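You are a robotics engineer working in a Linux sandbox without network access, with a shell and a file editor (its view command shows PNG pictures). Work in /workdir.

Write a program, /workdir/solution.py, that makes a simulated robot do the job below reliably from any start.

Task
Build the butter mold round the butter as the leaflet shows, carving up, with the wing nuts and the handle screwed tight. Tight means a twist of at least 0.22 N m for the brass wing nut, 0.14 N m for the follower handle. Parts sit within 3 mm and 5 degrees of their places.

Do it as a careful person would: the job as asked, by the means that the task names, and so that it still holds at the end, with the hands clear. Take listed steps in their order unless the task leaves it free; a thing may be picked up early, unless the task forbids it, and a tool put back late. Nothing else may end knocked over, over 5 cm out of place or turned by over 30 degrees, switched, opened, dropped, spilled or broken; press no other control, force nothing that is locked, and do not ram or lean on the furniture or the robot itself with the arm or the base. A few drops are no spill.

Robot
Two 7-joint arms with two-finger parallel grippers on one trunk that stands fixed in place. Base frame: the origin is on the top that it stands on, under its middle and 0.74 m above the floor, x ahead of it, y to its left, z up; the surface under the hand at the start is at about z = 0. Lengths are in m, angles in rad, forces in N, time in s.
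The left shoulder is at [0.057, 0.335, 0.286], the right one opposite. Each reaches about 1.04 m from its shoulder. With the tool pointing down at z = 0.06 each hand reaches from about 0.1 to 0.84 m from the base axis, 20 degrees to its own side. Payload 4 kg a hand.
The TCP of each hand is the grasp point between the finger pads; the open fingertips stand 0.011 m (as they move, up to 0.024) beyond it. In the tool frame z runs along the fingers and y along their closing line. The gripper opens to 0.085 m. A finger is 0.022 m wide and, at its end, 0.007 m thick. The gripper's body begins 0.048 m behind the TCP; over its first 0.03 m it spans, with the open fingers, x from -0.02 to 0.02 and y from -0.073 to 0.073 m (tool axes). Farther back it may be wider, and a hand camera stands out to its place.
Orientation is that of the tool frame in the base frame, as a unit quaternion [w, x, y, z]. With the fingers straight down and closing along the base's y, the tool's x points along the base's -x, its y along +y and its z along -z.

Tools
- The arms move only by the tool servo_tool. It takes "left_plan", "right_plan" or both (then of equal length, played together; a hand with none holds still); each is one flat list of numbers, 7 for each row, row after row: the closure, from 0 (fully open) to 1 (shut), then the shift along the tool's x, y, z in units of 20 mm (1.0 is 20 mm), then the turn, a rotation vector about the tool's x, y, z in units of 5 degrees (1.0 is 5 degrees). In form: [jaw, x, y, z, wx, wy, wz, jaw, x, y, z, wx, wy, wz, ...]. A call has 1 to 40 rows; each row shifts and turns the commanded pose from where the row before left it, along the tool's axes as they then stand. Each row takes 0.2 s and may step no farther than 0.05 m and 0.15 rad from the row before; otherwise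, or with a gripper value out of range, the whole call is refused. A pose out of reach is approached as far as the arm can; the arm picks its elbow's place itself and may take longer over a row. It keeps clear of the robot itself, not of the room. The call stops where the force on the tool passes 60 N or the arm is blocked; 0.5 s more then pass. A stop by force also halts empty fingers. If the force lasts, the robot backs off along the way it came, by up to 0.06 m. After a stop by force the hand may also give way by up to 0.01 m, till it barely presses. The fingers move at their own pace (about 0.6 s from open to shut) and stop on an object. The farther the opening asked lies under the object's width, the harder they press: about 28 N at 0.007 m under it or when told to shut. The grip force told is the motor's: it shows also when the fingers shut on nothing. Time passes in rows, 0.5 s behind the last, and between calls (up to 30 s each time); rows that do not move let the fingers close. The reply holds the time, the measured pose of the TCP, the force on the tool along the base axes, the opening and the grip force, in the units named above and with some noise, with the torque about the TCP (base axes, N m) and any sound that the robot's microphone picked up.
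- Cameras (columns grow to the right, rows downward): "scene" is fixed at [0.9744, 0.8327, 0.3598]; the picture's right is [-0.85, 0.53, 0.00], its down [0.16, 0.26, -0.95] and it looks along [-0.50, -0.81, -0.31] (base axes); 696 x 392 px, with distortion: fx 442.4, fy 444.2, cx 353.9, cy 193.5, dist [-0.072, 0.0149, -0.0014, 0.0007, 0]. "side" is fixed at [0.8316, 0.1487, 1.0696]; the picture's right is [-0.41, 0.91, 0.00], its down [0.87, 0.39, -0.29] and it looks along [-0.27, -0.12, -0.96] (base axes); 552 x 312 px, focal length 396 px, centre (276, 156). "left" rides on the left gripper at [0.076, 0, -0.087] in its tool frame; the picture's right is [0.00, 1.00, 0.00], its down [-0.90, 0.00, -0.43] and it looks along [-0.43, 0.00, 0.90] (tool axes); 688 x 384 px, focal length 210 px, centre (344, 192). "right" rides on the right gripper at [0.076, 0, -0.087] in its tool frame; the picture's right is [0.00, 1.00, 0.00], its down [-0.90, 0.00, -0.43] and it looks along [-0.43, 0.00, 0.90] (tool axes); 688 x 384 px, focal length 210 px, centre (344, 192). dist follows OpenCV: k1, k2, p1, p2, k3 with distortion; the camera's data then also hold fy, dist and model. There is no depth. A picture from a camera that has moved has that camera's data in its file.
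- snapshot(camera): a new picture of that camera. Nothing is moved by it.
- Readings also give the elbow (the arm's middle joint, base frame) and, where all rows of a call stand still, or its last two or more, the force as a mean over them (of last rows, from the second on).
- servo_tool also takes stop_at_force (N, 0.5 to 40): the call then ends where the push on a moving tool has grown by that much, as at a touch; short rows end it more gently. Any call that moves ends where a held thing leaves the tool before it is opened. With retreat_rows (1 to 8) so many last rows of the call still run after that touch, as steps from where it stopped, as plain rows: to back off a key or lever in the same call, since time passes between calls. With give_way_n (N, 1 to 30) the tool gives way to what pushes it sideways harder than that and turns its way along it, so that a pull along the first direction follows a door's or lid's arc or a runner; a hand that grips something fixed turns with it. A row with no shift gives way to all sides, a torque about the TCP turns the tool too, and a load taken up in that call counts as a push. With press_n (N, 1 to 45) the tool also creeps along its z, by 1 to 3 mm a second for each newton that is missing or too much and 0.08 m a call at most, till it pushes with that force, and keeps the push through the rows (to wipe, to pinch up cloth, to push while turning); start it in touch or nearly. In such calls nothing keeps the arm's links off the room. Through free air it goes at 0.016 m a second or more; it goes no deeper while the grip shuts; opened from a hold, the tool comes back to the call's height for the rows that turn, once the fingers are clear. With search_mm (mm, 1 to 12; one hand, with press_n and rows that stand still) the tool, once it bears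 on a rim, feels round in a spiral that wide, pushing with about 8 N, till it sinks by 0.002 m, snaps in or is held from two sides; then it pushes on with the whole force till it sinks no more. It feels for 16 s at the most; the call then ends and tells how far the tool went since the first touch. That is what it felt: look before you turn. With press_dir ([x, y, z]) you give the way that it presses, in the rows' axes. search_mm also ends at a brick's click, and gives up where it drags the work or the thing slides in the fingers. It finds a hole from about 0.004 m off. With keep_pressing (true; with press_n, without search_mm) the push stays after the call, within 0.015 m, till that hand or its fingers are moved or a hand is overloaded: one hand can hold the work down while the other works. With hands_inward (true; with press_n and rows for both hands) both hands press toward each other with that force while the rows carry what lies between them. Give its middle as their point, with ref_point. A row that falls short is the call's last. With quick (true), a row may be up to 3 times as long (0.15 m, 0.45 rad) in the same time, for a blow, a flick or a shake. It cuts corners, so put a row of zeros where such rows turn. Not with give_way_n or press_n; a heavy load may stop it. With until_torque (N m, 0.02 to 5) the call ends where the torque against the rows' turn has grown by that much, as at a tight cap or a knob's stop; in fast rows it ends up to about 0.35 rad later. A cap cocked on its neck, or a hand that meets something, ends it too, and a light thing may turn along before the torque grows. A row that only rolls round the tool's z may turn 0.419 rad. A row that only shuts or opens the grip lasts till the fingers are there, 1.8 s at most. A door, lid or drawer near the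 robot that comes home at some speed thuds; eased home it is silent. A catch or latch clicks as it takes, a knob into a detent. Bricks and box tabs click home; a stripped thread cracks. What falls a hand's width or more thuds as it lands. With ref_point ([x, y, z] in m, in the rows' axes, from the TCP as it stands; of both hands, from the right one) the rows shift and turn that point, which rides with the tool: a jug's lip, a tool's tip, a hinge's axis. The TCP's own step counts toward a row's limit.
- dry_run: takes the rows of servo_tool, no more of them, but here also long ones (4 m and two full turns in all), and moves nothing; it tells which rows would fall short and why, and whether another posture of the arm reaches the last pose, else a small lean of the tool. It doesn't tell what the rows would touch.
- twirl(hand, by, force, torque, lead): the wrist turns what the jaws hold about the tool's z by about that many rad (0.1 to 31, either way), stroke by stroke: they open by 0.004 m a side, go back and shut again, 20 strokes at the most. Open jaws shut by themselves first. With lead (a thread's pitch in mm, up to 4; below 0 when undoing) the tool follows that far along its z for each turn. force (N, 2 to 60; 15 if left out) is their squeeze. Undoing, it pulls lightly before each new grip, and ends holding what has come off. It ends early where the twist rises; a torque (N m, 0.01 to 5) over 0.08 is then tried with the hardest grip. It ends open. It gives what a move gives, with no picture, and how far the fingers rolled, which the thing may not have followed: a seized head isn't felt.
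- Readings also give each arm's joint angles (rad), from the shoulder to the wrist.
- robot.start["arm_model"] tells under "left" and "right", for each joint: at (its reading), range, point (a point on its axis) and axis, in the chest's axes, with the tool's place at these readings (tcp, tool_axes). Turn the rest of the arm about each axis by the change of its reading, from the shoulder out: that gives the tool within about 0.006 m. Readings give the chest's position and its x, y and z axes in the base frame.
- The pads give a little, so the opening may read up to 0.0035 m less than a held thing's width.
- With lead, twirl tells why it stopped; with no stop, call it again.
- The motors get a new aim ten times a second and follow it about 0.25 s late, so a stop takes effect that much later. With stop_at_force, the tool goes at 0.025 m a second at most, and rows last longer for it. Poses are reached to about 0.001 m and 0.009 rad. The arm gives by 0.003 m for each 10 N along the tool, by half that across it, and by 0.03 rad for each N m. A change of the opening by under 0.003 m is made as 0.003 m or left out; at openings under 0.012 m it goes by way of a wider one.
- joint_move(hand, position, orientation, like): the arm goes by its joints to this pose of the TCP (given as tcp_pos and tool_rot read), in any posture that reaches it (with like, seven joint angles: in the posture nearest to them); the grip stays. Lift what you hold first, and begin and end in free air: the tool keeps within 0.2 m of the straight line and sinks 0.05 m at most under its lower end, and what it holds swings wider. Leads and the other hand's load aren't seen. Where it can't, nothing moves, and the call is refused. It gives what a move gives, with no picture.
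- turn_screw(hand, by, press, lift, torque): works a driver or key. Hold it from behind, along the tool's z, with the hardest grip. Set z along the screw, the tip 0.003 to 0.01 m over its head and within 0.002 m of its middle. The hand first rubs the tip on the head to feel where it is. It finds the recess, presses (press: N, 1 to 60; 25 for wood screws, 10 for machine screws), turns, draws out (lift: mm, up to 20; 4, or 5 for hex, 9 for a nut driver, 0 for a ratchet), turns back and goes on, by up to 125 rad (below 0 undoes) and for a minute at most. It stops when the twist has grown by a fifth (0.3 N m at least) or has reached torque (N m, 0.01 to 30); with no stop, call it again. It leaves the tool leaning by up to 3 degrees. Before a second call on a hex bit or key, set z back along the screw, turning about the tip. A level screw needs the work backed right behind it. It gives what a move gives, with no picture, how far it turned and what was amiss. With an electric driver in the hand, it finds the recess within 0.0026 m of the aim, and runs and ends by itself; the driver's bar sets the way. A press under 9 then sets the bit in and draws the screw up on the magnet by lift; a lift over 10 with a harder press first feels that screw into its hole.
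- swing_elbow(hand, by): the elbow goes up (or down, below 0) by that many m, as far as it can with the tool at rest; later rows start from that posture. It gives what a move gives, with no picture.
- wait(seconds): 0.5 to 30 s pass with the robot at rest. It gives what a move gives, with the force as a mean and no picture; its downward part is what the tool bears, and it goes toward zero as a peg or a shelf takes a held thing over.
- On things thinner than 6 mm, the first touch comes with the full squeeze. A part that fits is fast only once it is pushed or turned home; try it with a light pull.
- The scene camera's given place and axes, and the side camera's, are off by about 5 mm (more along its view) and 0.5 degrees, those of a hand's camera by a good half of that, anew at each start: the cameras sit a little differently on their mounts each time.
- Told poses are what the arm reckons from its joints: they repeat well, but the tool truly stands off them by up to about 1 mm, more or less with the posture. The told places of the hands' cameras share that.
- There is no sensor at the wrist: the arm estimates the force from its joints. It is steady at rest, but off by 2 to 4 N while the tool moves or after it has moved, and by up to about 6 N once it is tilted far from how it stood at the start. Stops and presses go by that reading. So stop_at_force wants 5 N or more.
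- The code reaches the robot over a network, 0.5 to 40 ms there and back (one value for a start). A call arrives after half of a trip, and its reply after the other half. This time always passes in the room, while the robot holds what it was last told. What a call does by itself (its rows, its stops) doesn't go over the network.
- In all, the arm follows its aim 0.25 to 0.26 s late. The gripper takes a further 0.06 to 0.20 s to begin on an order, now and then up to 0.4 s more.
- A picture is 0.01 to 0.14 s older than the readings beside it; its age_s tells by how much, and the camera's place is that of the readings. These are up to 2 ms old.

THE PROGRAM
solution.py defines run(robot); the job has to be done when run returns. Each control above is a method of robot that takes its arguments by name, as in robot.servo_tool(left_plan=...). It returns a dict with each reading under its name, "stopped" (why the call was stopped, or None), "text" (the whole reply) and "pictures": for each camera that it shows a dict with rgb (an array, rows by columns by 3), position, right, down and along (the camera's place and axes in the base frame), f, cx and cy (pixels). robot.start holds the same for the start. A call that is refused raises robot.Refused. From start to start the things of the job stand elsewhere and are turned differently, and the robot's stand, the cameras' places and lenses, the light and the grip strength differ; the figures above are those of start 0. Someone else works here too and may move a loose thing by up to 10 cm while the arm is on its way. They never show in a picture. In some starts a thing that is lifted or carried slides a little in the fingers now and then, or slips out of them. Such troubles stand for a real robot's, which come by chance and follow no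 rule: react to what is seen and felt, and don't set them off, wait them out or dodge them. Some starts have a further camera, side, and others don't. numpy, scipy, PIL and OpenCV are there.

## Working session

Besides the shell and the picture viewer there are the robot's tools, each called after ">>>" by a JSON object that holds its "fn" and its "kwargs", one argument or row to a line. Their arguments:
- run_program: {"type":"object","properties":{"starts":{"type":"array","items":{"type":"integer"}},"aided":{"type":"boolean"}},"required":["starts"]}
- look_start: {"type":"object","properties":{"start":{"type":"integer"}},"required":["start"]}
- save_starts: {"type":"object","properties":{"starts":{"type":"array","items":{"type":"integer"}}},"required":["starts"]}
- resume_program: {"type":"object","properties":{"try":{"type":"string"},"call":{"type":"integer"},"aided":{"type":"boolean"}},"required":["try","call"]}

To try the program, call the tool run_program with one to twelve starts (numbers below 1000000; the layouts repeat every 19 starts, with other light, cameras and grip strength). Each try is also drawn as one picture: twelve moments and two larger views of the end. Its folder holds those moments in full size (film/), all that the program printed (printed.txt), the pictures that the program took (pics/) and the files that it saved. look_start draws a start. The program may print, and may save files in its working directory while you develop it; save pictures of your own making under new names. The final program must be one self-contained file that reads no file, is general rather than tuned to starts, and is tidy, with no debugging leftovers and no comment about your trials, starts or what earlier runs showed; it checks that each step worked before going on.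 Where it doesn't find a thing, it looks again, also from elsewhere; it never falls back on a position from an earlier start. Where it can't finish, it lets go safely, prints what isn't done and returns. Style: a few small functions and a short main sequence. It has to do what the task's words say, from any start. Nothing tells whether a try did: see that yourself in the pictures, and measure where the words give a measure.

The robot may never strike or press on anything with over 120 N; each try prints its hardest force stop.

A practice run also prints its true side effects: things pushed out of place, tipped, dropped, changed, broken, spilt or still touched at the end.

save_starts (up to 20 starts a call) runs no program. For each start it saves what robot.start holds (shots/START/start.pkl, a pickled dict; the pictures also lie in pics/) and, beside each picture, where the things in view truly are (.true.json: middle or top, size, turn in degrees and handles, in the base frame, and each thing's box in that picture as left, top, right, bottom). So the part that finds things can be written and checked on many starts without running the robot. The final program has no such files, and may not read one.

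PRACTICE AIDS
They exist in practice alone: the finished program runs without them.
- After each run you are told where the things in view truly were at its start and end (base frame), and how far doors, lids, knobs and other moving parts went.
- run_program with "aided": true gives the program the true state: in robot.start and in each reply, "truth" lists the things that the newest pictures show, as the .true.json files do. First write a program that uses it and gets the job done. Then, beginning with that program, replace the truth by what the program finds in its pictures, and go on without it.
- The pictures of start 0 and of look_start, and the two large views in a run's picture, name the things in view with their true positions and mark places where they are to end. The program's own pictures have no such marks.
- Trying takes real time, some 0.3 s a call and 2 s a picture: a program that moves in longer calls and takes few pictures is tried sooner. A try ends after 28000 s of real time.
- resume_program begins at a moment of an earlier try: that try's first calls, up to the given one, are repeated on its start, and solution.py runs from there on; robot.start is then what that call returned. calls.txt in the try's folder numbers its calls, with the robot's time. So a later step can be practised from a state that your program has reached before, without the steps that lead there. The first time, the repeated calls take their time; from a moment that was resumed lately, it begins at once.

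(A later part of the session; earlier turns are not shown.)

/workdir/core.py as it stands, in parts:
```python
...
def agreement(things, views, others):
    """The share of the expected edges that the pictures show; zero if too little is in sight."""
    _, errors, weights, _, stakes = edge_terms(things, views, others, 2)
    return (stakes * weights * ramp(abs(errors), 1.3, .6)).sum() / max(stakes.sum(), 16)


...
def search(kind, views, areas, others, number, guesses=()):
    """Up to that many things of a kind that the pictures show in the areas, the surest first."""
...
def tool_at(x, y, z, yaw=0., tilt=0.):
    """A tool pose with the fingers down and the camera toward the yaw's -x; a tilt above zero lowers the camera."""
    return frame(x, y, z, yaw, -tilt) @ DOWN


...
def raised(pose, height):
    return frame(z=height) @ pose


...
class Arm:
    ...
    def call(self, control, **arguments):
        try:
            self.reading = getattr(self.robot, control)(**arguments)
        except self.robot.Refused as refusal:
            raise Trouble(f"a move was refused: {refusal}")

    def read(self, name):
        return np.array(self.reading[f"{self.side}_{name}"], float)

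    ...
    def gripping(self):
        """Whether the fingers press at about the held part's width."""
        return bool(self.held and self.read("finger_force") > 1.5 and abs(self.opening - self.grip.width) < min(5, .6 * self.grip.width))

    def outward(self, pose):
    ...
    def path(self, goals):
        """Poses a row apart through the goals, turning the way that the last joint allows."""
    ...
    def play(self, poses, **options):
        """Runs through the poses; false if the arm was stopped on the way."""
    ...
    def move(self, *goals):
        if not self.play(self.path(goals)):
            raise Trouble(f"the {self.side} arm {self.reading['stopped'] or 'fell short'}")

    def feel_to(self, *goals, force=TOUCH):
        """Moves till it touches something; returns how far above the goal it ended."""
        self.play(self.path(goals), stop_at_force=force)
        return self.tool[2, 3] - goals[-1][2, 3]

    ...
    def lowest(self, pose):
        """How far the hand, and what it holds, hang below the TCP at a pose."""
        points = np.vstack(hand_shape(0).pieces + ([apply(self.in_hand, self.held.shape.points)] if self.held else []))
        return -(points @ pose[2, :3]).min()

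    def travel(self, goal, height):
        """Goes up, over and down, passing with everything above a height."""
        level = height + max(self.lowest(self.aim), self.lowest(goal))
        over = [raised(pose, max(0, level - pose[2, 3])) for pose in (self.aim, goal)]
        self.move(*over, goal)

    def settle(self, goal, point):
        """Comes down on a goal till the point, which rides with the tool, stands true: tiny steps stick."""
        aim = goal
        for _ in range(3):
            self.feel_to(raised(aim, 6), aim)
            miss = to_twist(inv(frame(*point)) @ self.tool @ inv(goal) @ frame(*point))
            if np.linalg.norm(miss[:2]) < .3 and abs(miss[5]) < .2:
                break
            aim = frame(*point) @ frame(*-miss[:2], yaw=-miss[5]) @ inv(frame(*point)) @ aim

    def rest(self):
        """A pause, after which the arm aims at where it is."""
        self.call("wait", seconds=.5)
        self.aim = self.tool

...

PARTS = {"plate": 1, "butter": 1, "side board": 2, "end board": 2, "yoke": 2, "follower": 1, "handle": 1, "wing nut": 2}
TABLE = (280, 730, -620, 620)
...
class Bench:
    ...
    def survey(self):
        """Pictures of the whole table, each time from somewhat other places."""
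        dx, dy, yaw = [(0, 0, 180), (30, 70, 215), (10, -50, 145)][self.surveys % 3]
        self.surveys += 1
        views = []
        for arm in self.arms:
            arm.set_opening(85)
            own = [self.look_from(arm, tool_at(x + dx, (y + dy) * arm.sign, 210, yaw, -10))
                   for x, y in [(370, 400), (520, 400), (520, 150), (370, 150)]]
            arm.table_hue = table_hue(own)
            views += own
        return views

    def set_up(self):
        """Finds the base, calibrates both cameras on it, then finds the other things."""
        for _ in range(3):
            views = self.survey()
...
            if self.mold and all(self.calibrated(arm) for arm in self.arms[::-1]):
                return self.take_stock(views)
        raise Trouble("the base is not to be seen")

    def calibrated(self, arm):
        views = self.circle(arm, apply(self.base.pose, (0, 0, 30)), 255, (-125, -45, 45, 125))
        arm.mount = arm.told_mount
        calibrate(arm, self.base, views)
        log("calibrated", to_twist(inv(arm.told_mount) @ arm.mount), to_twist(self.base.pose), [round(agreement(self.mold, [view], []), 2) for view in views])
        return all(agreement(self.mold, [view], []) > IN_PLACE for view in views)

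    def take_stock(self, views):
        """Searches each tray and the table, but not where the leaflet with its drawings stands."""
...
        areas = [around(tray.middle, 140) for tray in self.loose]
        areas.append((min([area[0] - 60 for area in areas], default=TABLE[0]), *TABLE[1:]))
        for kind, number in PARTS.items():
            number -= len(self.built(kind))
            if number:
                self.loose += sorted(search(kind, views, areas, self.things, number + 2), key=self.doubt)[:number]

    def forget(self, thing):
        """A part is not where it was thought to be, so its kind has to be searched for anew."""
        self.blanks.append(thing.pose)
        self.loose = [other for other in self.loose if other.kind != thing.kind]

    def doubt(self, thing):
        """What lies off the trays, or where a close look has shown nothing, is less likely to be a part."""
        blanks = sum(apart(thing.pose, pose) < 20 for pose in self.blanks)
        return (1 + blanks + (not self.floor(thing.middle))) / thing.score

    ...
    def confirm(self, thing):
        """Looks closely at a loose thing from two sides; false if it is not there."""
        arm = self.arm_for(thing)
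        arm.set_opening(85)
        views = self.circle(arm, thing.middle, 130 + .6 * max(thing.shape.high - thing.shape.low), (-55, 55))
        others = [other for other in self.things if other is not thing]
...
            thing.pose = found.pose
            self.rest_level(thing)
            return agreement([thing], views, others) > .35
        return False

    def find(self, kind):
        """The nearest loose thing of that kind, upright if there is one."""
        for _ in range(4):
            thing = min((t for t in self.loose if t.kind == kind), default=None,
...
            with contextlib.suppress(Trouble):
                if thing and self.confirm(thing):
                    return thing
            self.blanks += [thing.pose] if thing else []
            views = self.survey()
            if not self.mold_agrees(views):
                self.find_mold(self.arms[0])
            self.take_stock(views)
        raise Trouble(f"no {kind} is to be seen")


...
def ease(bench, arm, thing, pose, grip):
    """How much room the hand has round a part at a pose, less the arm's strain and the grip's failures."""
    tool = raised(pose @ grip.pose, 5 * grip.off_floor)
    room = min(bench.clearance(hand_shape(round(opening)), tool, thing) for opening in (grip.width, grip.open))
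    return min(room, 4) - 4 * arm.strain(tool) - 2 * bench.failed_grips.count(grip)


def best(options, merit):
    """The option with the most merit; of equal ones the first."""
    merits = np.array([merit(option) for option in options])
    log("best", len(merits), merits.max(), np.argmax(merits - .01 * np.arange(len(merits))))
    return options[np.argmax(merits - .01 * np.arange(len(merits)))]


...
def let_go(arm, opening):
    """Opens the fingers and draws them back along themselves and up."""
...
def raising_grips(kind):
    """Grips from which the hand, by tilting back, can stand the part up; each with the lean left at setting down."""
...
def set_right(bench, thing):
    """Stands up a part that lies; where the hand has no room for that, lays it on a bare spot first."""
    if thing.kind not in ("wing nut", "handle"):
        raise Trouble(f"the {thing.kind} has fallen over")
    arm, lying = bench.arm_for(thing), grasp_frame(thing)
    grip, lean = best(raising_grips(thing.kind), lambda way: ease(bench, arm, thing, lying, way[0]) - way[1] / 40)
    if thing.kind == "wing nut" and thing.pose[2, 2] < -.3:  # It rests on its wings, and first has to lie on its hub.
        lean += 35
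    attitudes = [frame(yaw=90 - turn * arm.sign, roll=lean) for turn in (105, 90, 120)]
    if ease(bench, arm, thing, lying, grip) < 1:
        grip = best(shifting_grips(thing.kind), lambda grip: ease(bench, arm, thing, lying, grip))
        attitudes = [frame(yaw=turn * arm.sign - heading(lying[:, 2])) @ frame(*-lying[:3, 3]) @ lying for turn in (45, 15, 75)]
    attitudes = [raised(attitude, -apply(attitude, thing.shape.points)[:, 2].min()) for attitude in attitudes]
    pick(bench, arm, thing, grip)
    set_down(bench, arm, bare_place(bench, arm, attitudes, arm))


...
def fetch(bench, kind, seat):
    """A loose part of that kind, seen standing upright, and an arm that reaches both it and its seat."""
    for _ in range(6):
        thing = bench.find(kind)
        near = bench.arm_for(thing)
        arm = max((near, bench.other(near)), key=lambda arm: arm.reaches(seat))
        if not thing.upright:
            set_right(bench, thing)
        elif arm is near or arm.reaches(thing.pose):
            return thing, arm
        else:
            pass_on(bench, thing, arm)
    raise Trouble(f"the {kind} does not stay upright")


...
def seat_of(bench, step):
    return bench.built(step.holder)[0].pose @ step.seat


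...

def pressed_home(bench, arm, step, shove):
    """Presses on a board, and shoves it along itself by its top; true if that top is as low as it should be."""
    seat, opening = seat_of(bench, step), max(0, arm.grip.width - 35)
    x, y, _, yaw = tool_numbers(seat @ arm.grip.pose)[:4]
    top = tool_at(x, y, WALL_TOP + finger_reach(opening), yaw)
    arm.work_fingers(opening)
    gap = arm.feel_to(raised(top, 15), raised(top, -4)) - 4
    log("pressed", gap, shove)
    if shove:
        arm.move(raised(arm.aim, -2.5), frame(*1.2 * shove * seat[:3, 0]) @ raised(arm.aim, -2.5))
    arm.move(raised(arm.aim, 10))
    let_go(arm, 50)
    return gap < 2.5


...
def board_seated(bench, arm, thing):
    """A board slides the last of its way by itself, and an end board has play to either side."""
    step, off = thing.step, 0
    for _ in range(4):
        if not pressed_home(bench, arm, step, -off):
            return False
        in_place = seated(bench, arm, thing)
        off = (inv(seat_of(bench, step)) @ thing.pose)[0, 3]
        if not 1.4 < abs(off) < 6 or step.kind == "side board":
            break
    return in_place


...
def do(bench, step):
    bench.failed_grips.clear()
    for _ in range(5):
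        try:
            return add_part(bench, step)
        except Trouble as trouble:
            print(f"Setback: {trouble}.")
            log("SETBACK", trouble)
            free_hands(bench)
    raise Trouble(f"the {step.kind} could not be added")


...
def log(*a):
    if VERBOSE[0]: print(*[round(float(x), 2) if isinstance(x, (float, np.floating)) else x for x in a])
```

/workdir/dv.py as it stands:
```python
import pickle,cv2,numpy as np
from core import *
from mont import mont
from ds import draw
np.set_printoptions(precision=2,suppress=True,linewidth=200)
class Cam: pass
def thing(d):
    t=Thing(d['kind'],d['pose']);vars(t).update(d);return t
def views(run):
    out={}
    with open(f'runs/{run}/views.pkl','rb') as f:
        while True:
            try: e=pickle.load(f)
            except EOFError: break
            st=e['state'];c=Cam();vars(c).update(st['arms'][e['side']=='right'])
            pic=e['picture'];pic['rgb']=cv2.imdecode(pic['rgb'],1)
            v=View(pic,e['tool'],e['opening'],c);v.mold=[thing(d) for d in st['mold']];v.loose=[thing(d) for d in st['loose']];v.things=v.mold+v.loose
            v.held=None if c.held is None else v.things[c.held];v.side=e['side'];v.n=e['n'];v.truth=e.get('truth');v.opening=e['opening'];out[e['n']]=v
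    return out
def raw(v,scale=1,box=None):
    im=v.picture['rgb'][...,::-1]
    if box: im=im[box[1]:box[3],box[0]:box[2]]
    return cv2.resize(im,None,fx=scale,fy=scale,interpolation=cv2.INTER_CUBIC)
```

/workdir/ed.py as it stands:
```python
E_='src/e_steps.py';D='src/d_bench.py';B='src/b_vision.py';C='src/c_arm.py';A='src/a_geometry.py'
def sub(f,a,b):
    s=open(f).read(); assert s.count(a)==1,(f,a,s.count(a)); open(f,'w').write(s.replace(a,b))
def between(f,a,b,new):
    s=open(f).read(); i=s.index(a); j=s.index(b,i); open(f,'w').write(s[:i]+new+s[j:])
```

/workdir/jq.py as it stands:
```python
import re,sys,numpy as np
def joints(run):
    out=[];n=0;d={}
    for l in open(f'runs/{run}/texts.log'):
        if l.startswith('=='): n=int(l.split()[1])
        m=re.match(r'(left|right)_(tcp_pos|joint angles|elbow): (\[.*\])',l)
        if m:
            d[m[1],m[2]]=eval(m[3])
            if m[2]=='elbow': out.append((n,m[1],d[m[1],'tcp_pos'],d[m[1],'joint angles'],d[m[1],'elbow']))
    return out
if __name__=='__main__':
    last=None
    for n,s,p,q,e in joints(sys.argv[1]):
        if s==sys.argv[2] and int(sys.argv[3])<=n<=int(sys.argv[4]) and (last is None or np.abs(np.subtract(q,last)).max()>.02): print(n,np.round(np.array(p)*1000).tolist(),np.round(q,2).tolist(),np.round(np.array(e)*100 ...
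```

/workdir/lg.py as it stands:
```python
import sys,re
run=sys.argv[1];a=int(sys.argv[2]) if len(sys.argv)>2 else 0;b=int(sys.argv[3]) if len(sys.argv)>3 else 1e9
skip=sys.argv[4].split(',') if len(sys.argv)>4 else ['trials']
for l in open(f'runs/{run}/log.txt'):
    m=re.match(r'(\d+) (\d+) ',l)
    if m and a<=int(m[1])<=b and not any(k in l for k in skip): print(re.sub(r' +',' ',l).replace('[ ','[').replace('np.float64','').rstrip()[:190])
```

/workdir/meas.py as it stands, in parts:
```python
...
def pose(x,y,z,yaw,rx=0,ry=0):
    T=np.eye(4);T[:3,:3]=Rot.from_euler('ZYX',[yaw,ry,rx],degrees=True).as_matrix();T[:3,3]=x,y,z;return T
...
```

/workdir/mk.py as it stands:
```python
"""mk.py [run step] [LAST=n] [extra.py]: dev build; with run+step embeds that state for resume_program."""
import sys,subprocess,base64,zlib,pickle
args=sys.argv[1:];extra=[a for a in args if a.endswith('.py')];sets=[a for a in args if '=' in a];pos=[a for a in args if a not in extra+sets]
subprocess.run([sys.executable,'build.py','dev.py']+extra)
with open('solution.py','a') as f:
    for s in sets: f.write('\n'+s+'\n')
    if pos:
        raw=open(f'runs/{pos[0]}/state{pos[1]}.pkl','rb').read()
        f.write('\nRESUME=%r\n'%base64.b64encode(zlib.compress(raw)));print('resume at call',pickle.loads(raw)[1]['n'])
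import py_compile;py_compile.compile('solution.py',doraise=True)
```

```bash
cd /workdir && python - <<'E'
from ed import *
between(C,'    def travel','    def settle','''    def travel(self, goal, height):
        """Goes up, over and down, passing with everything above a height."""
        if self.read("joint angles")[1] < -.15:
            self.unwind()
        level = height + max(self.lowest(self.aim), self.lowest(goal))
        over = [raised(pose, max(0, level - pose[2, 3])) for pose in (self.aim, goal)]
        self.move(*over, goal)

    def unwind(self):
        """High in free air, turns the shoulder back from the mirrored posture, in which its first joint runs out."""
        self.play(self.path([raised(self.aim, max(0, 260 - self.aim[2, 3]))]))
        self.move(tool_at(430, 380 * self.sign, 380, 180))
        log("unwind", self.read("joint angles"))
        self.call("joint_move", hand=self.side, position=self.read("tcp_pos").tolist(),
                  orientation=self.read("tool_rot").tolist(), like=[0, .3, 0, 1.5, 0, 1.3, 0])
        log("unwound", self.read("joint angles"), self.reading["stopped"])
        self.rest()

''')
sub(C,'''abs(self.opening - self.grip.width) < min(5, .6 * self.grip.width))''','''max(2, self.grip.width - 5) < self.opening < self.grip.width + 3)''')
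sub(C,'''        return bool(self.held and self.read("finger_force") > 1.5 and max(2''','''        return bool(self.held and self.read("finger_force") > 1.5
                    and max(2''')
sub(D,'''PARTS = {"plate": 1, "butter": 1, "side board": 2, "end board": 2, "yoke": 2, "follower": 1, "handle": 1, "wing nut": 2}''','''PARTS = {"plate": 1, "follower": 1, "side board": 2, "end board": 2, "yoke": 2, "handle": 1, "butter": 1, "wing nut": 2}''')
between(D,'        for kind, number in PARTS.items()','    def forget','''        for limit, (kind, number) in itertools.product((2, np.inf), PARTS.items()):  # The sure ones claim their room first.
            number -= sum(thing.kind == kind for thing in self.things)
            if number:
                found = sorted(search(kind, views, areas, self.things, number + 2), key=self.doubt)
                self.loose += [thing for thing in found[:number] if self.doubt(thing) < limit]

''')
sub(D,'''            views = self.survey()
            self.mold = search("base", views, [(330, 700, -250, 250)], [], 1)
            if self.mold and all(self.calibrated(arm) for arm in self.arms[::-1]):
                return self.take_stock(views)
''','''            with contextlib.suppress(Trouble):
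                views = self.survey()
                self.mold = search("base", views, [(330, 700, -250, 250)], [], 1)
                if self.mold and all(self.calibrated(arm) for arm in self.arms[::-1]):
                    return self.take_stock(views)
''')
sub(D,'return agreement([thing], views, others) > .35','return agreement([thing], views, others) > (.35 if thing.kind == "wing nut" else .5)')
sub(D,'for x, y in [(370, 400), (520, 400), (520, 150), (370, 150)]]','for x, y in [(385, 400), (520, 400), (520, 150), (370, 150)]]')
# board stuck high: remember where
sub(E_,'''def pressed_home(bench, arm, step, shove):
    """Presses on a board, and shoves it along itself by its top; true if that top is as low as it should be."""
    seat, opening = seat_of(bench, step), max(0, arm.grip.width - 35)''','''def pressed_home(bench, arm, board, shove):
    """Presses on a board, and shoves it along itself by its top; true if that top is as low as it should be."""
    seat, opening = seat_of(bench, board.step), max(0, arm.grip.width - 35)''')
sub(E_,'''    let_go(arm, 50)
    return gap < 2.5''','''    let_go(arm, 50)
    board.pose = raised(seat, gap)
    return gap < 2.5''')
sub(E_,'if not pressed_home(bench, arm, step, -off):','if not pressed_home(bench, arm, thing, -off):')
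sub(E_,'arm.feel_to(raised(top, 15), raised(top, -4))','arm.feel_to(raised(top, 18), raised(top, -4))')
# nut on its wings
sub(E_,'''    grip, lean = best(raising_grips(thing.kind), lambda way: ease(bench, arm, thing, lying, way[0]) - way[1] / 40)
    if thing.kind == "wing nut" and thing.pose[2, 2] < -.3:  # It rests on its wings, and first has to lie on its hub.
        lean += 35
''','''    ways = raising_grips(thing.kind)
    if thing.kind == "wing nut" and thing.pose[2, 2] < -.3:  # It rests on its wings, and first has to lie on its hub.
        ways = [(ways[-1][0], ways[-1][1] + 35)]
    grip, lean = best(ways, lambda way: ease(bench, arm, thing, lying, way[0]) - way[1] / 40)
''')
sub(E_,'''    for _ in range(6):
        thing = bench.find(kind)''','''    for _ in range(8):
        thing = bench.find(kind)''')
sub(E_,'''    for _ in range(5):
        try:
            return add_part''','''    for _ in range(8):
        try:
            return add_part''')
E
python mk.py LAST=1; sed -i 's/Pool(4)/Pool(2)/' t_stock.py; (timeout 1500 python t_stock.py $(cd runs; ls -d 031_start1{15,16,41,43,14,17,18,29,31,32,48} 026_start1{09,07,04} 025_start10[03]) > /tmp/stock.txt 2>&1 &)
```

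```text
1504 lines
```

>>> {"fn": "run_program", "kwargs": {
  "starts": [125],
  "aided": true
}}

```text
start 125: the program ran to its end; ended at 99 s after 55 calls; force stops 0; side effects: none; picture: runs/033_start125/film.png
truly, at the start (base frame, m): mold base middle [0.542, -0.081, 0.062], turned -26.0 degrees; carved plate middle [0.435, 0.125, 0.018], turned 90.0 degrees; butter block middle [0.635, -0.366, 0.03], turned 99.0 degrees; side board middle [0.437, -0.397, 0.046], turned 99.0 degrees; end board middle [0.56, -0.438, 0.039], turned 99.0 degrees; yoke middle [0.475, 0.232, 0.02], turned 90.0 degrees; side board middle [0.492, -0.388, 0.046], turned 99.0 degrees; end board middle [0.542, -0.32, 0.039], turned 99.0 degrees; yoke middle [0.595, 0.293, 0.02], turned 79.0 degrees; follower board middle [0.53, 0.125, 0.025], turned 90.0 degrees; brass wing nut middle [0.63, 0.095, 0.014], turned 90.0 degrees; brass wing nut middle [0.511, 0.347, 0.008], turned 88.0 degrees; follower handle middle [0.602, 0.185, 0.019], turned 68.0 degrees; butter mold leaflet middle [0.241, -0.106, 0.133], turned 93.0 degrees; enamel tray middle [0.546, -0.38, 0.01], turned 99.0 degrees; enamel tray middle [0.535, 0.18, 0.008], turned 90.0 degrees
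truly, at the end (base frame, m): mold base middle [0.542, -0.081, 0.062], turned -26.0 degrees; carved plate middle [0.435, 0.125, 0.018], turned 90.0 degrees; butter block middle [0.635, -0.366, 0.03], turned 99.0 degrees; side board middle [0.437, -0.397, 0.046], turned 99.0 degrees; end board middle [0.56, -0.438, 0.039], turned 99.0 degrees; yoke middle [0.475, 0.232, 0.02], turned 90.0 degrees; side board middle [0.492, -0.388, 0.046], turned 99.0 degrees; end board middle [0.542, -0.32, 0.039], turned 99.0 degrees; yoke middle [0.595, 0.293, 0.02], turned 79.0 degrees; follower board middle [0.53, 0.125, 0.025], turned 90.0 degrees; brass wing nut middle [0.63, 0.095, 0.014], turned 90.0 degrees; brass wing nut middle [0.511, 0.347, 0.008], turned 88.0 degrees; follower handle middle [0.602, 0.185, 0.019], turned 68.0 degrees; enamel tray middle [0.546, -0.38, 0.01], turned 99.0 degrees; enamel tray middle [0.535, 0.18, 0.008], turned 90.0 degrees; butter mold leaflet middle [0.241, -0.106, 0.133], turned 93.0 degrees
[]
```

```bash
cd /workdir; python lg.py 033_start125 0 60 trials,best,found | cut -c1-170; python jq.py 033_start125 right 0 40; grep -A3 "joint_move" runs/033_start125/calls.log | cut -c1-260 | head -3; cat /tmp/stock.txt; pgrep -f t_stock
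```

```text
0 0 STEP 0
2 6 unwind [2.15 -0.2 2.15 1.5 0.16 1.53 -0. ]
3 12 unwound [-0.15 0.14 -0.02 1.48 -0. 1.52 0.13] None
42 73 calibrated [0.26 -1.6 2.15 0.2 -0.1 0.04] [542.71 -80.21 0.8 -0.02 -0.01 154.04] [(0.95), (0.94), (0.93), (0.96)]
55 98 calibrated [-1.01 1.08 -0.67 0.34 -0.06 0.08] [542.41 -80.27 0.78 -0. -0.03 154.13] [(0.96), (0.95), (0.96), (0.98)]
55 98 STEP 1
1 [375.0, -267.0, 336.0] [2.09, -0.55, 1.28, 1.77, 0.53, 1.55, 2.27] [176.0, -512.0, 647.0]
2 [429.0, -380.0, 379.0] [2.15, -0.2, 2.15, 1.5, 0.16, 1.53, -0.0] [115.0, -387.0, 699.0]
3 [429.0, -380.0, 379.0] [-0.15, 0.14, -0.02, 1.48, -0.0, 1.52, 0.13] [117.0, -344.0, 703.0]
5 [480.0, -450.0, 250.0] [-0.33, 0.36, -0.07, 1.61, 0.02, 1.18, 0.96] [197.0, -383.0, 680.0]
19 [384.0, -400.0, 211.0] [-0.26, 0.07, 0.0, 2.15, -0.06, 0.76, 0.3] [87.0, -343.0, 706.0]
22 [520.0, -400.0, 209.0] [-0.17, 0.35, -0.0, 1.77, -0.03, 0.84, 0.19] [203.0, -361.0, 680.0]
25 [520.0, -150.0, 209.0] [0.39, 0.42, -0.03, 1.66, 0.11, 0.9, -0.48] [222.0, -269.0, 669.0]
28 [370.0, -150.0, 210.0] [0.55, 0.15, -0.07, 2.06, 0.16, 0.8, -0.72] [116.0, -302.0, 702.0]
31 [544.0, -63.0, 178.0] [0.78, 0.87, 0.32, 1.01, 0.03, 1.51, -2.24] [294.0, -107.0, 556.0]
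34 [592.0, -96.0, 169.0] [0.3, 0.85, -0.15, 1.02, 0.02, 1.38, -0.72] [362.0, -243.0, 565.0]
37 [536.0, -97.0, 178.0] [-0.18, 0.64, -0.74, 1.65, 0.22, 0.76, 0.72] [303.0, -380.0, 626.0]
40 [494.0, -56.0, 169.0] [0.14, 0.74, -0.86, 1.53, 0.74, 1.16, 1.48] [337.0, -297.0, 601.0]
3 joint_move {'hand': 'right', 'position': [0.4294, -0.3797, 0.3791], 'orientation': [-0.002, 1.0, -0.002, 0.0], 'like': [0, 0.3, 0, 1.5, 0, 1.3, 0]} p [ 429.4 -379.5  378.8] F [0.9, 0.3, -0.2] T [-0.07, 0.14, -0.04] w 85.3 0.0 q7 0.131 
4 wait {'seconds': 0.5} 
5 servo_tool {'right_plan': 8} p [ 480.1 -450.3  250.2] F [1.3, 3.3, -0.4] T [-0.47, 0.1, 0.01] w 85.3 0.1 q7 0.962 
025_start100 90s [end board off 75 at [ 593. -343.   38.] s 0.61 up 1.00] [butter off 33 at [ 644. -377.   29.] s 0.39 up 1.00] [wing nut off 6 at [629. 221.  11.] s 0.35 up 1.00]  n=14
025_start103 87s [wing nut off 2 at [629. 193.  15.] s 0.36 up 1.00] [wing nut off 2 at [633. 418.  15.] s 0.26 up 1.00]  n=14
026_start104 87s [wing nut off 3 at [629. 197.  12.] s 0.36 up 1.00]  n=14
026_start107 106s [wing nut off 5 at [628. 199.  12.] s 0.21 up 1.00]  n=14
026_start109 96s  n=14
031_start114 98s  n=14
031_start115 99s [wing nut off 4 at [578. 142.  13.] s 0.25 up 1.00]  n=14
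031_start116 113s [end board off 905 at [643. 601.  39.] s 0.49 up 1.00] [butter off 1 at [ 586. -359.   31.] s 0.31 up 1.00]  n=14
031_start117 97s  n=14
031_start118 87s [wing nut off 2 at [579. 143.  14.] s 0.40 up 1.00]  n=14
031_start129 90s [wing nut off 1 at [581. 355.  12.] s 0.40 up -0.37] [wing nut off 1 at [580. 244.  13.] s 0.39 up 1.00]  n=14
031_start131 85s  n=14
031_start132 82s  n=14
031_start141 85s [wing nut off 1 at [631. 419.  14.] s 0.31 up 1.00]  n=14
031_start143 96s [wing nut off 1 at [587. 143.  13.] s 0.31 up 1.00]  n=14
031_start148 89s  n=14
```

```bash
cd /workdir; ls; wc src/*.py
```

```text
__pycache__
at.py
build.py
calL0.pkl
core.py
dev.py
ds.py
dv.py
ed.py
exp.py
exp2.py
exp_screw.py
explib.py
geo.py
jq.py
lg.py
meas.py
mk.py
mon.log
mont.py
pics
runs
shots
solution.py
src
src_old
start0
t_b.py
t_crop.py
t_held.py
t_o.py
t_plan.py
t_plan2.py
t_posture.py
t_refit.py
t_search.py
t_spot.py
t_stock.py
t_strain.py
t_tight.py
truth.py
tv.py
v
x_end.py
  171   829  6794 src/a_geometry.py
  390  2504 19580 src/b_vision.py
  195  1000  8772 src/c_arm.py
  177   983  8486 src/d_bench.py
  497  2758 22407 src/e_steps.py
 1430  8074 66039 total
```

```bash
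cd /workdir; cat src/d_bench.py
```

```text
# ---------------------------------------------------------------- knowing where things are

PARTS = {"plate": 1, "follower": 1, "side board": 2, "end board": 2, "yoke": 2, "handle": 1, "butter": 1, "wing nut": 2}
TABLE = (280, 730, -620, 620)
TRAY_FLOOR, ON_SUPPORTS = 4, 12
IN_PLACE = .45
DRAGS = [frame(x, y) for x, y in [(5, 0), (-5, 0), (0, 3), (0, -3)]]


def around(point, reach):
    return point[0] - reach, point[0] + reach, point[1] - reach, point[1] + reach


class Bench:
    """The arms, the loose things and the mold as far as it is built."""

    def __init__(self, robot):
        self.arms = [Arm(robot, "left"), Arm(robot, "right")]
        self.loose, self.mold, self.faults, self.failed_grips, self.blanks = [], [], [], [], []
        self.surveys = 0

    @property
    def things(self):
        return self.mold + self.loose

    @property
    def base(self):
        return self.mold[0]

    @property
    def headroom(self):
        """The height above which the hands may travel."""
        return 15 + max([STUD_TOP] + [apply(t.pose, t.shape.points)[:, 2].max() for t in self.mold])

    def built(self, kind):
        return [thing for thing in self.mold if thing.kind == kind]

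    def arm_for(self, thing):
        return self.arms[int(thing.middle[1] < self.base.middle[1])]

    def other(self, arm):
        return self.arms[arm is self.arms[0]]

    def floor(self, point):
        """The height of the tray's floor or the table under a point."""
        trays = [thing for thing in self.loose if thing.kind == "tray"]
        return TRAY_FLOOR * any((abs(apply(inv(t.pose), point)) < t.shape.high)[:2].all() for t in trays)

    def clearance(self, shape, pose, ignore):
        """The gap between a shape at a pose and the table or anything known on it."""
        points = apply(pose, shape.points)
        gaps = [points[:, 2].min()]
        for thing in self.things:
            if thing is not ignore and apart(thing.pose, pose) < 400:
                gaps.append(thing.shape.distance(apply(inv(thing.pose), points)).min())
                gaps.append(shape.distance(apply(inv(pose) @ thing.pose, thing.shape.points)).min())
        return min(gaps)

    def withdraw(self, arm):
        rest = tool_at(480, 450 * arm.sign, 250, 180 - 40 * arm.sign)
        if apart(arm.aim, rest) > 5:
            arm.travel(rest, self.headroom)

    def look_from(self, arm, pose):
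        self.withdraw(self.other(arm))
        while self.clearance(hand_shape(85), pose, arm.held) < 25:
            pose = raised(pose, 15)
        arm.travel(pose, self.headroom)
        return arm.look()

    def circle(self, arm, point, distance, turns):
        """Pictures of a point from several sides."""
        middle = arm.outward(frame(*point)) + 180
        return [self.look_from(arm, arm.facing(point, distance, middle + turn, tilt))
                for turn, tilt in zip(turns, itertools.cycle((-20, 8)))]

    def survey(self):
        """Pictures of the whole table, each time from somewhat other places."""
        dx, dy, yaw = [(0, 0, 180), (30, 70, 215), (10, -50, 145)][self.surveys % 3]
        self.surveys += 1
        views = []
        for arm in self.arms:
            arm.set_opening(85)
            own = [self.look_from(arm, tool_at(x + dx, (y + dy) * arm.sign, 210, yaw, -10))
                   for x, y in [(385, 400), (520, 400), (520, 150), (370, 150)]]
            arm.table_hue = table_hue(own)
            views += own
        return views

    def set_up(self):
        """Finds the base, calibrates both cameras on it, then finds the other things."""
        for _ in range(3):
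            with contextlib.suppress(Trouble):
                views = self.survey()
                self.mold = search("base", views, [(330, 700, -250, 250)], [], 1)
                if self.mold and all(self.calibrated(arm) for arm in self.arms[::-1]):
                    return self.take_stock(views)
        raise Trouble("the base is not to be seen")

    def calibrated(self, arm):
        views = self.circle(arm, apply(self.base.pose, (0, 0, 30)), 255, (-125, -45, 45, 125))
        arm.mount = arm.told_mount
        calibrate(arm, self.base, views)
        log("calibrated", to_twist(inv(arm.told_mount) @ arm.mount), to_twist(self.base.pose), [round(agreement(self.mold, [view], []), 2) for view in views])
        return all(agreement(self.mold, [view], []) > IN_PLACE for view in views)

    def take_stock(self, views):
        """Searches each tray and the table, but not where the leaflet with its drawings stands."""
        self.loose = search("tray", views, [TABLE], self.mold, 5)[:2]
        areas = [around(tray.middle, 140) for tray in self.loose]
        areas.append((min([area[0] - 60 for area in areas], default=TABLE[0]), *TABLE[1:]))
        for limit, (kind, number) in itertools.product((2, np.inf), PARTS.items()):  # The sure ones claim their room first.
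            number -= sum(thing.kind == kind for thing in self.things)
            if number:
                found = sorted(search(kind, views, areas, self.things, number + 2), key=self.doubt)
                self.loose += [thing for thing in found[:number] if self.doubt(thing) < limit]

    def forget(self, thing):
        """A part is not where it was thought to be, so its kind has to be searched for anew."""
        self.blanks.append(thing.pose)
        self.loose = [other for other in self.loose if other.kind != thing.kind]

    def doubt(self, thing):
        """What lies off the trays, or where a close look has shown nothing, is less likely to be a part."""
        blanks = sum(apart(thing.pose, pose) < 20 for pose in self.blanks)
        return (1 + blanks + (not self.floor(thing.middle))) / thing.score

    def mold_agrees(self, views, nudges=DRAGS):
        """Follows the base, which slides easily, with all that is on it."""
        was = self.base.pose
        shift(self.mold, frame(*was[:2, 3], 0, heading(was[:, 0])) @ inv(was))
        score = refit(self.mold, views, self.things, (2, 2, .3, .02, .02, 2), self.base.pose, nudges)
        log("mold", to_twist(inv(was) @ self.base.pose), score)
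        return score > IN_PLACE

    def find_mold(self, arm):
        """Looks for a mold that is no longer where it was."""
        for distance in (330, 400):
            views = self.circle(arm, self.base.middle, distance, (-80, 0, 80))
            moves = [inv(self.base.pose) @ pose for pose in candidates("base", views, around(self.base.middle, 150), [], 6)]
            if self.mold_agrees(views, [move @ frame(yaw=180 * (move[0, 0] < 0)) for move in moves]):
                return
        raise Trouble("the mold is not to be seen")

    def rest_level(self, thing):
        """Sets a thing's height to that of the surface it rests on, which is known better than it is seen."""
        bottom = apply(thing.pose, thing.shape.points)[:, 2].min()
        level = min((self.floor(thing.middle), ON_SUPPORTS), key=lambda height: abs(height - bottom))
        if abs(level - bottom) < 3.5 and thing.kind != "yoke":
            thing.pose = raised(thing.pose, level - bottom)

    def confirm(self, thing):
        """Looks closely at a loose thing from two sides; false if it is not there."""
        arm = self.arm_for(thing)
        arm.set_opening(85)
        views = self.circle(arm, thing.middle, 130 + .6 * max(thing.shape.high - thing.shape.low), (-55, 55))
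        others = [other for other in self.things if other is not thing]
        for found in search(thing.kind, views, [around(thing.middle, 30)], others, 1, [thing.pose]):
            thing.pose = found.pose
            self.rest_level(thing)
            return agreement([thing], views, others) > (.35 if thing.kind == "wing nut" else .5)
        return False

    def find(self, kind):
        """The nearest loose thing of that kind, upright if there is one."""
        for _ in range(4):
            thing = min((t for t in self.loose if t.kind == kind), default=None,
                        key=lambda t: (self.doubt(t) > 4.5, not t.upright, apart(t.pose, self.base.pose)))
            with contextlib.suppress(Trouble):
                if thing and self.confirm(thing):
                    return thing
            self.blanks += [thing.pose] if thing else []
            views = self.survey()
            if not self.mold_agrees(views):
                self.find_mold(self.arms[0])
            self.take_stock(views)
        raise Trouble(f"no {kind} is to be seen")
```

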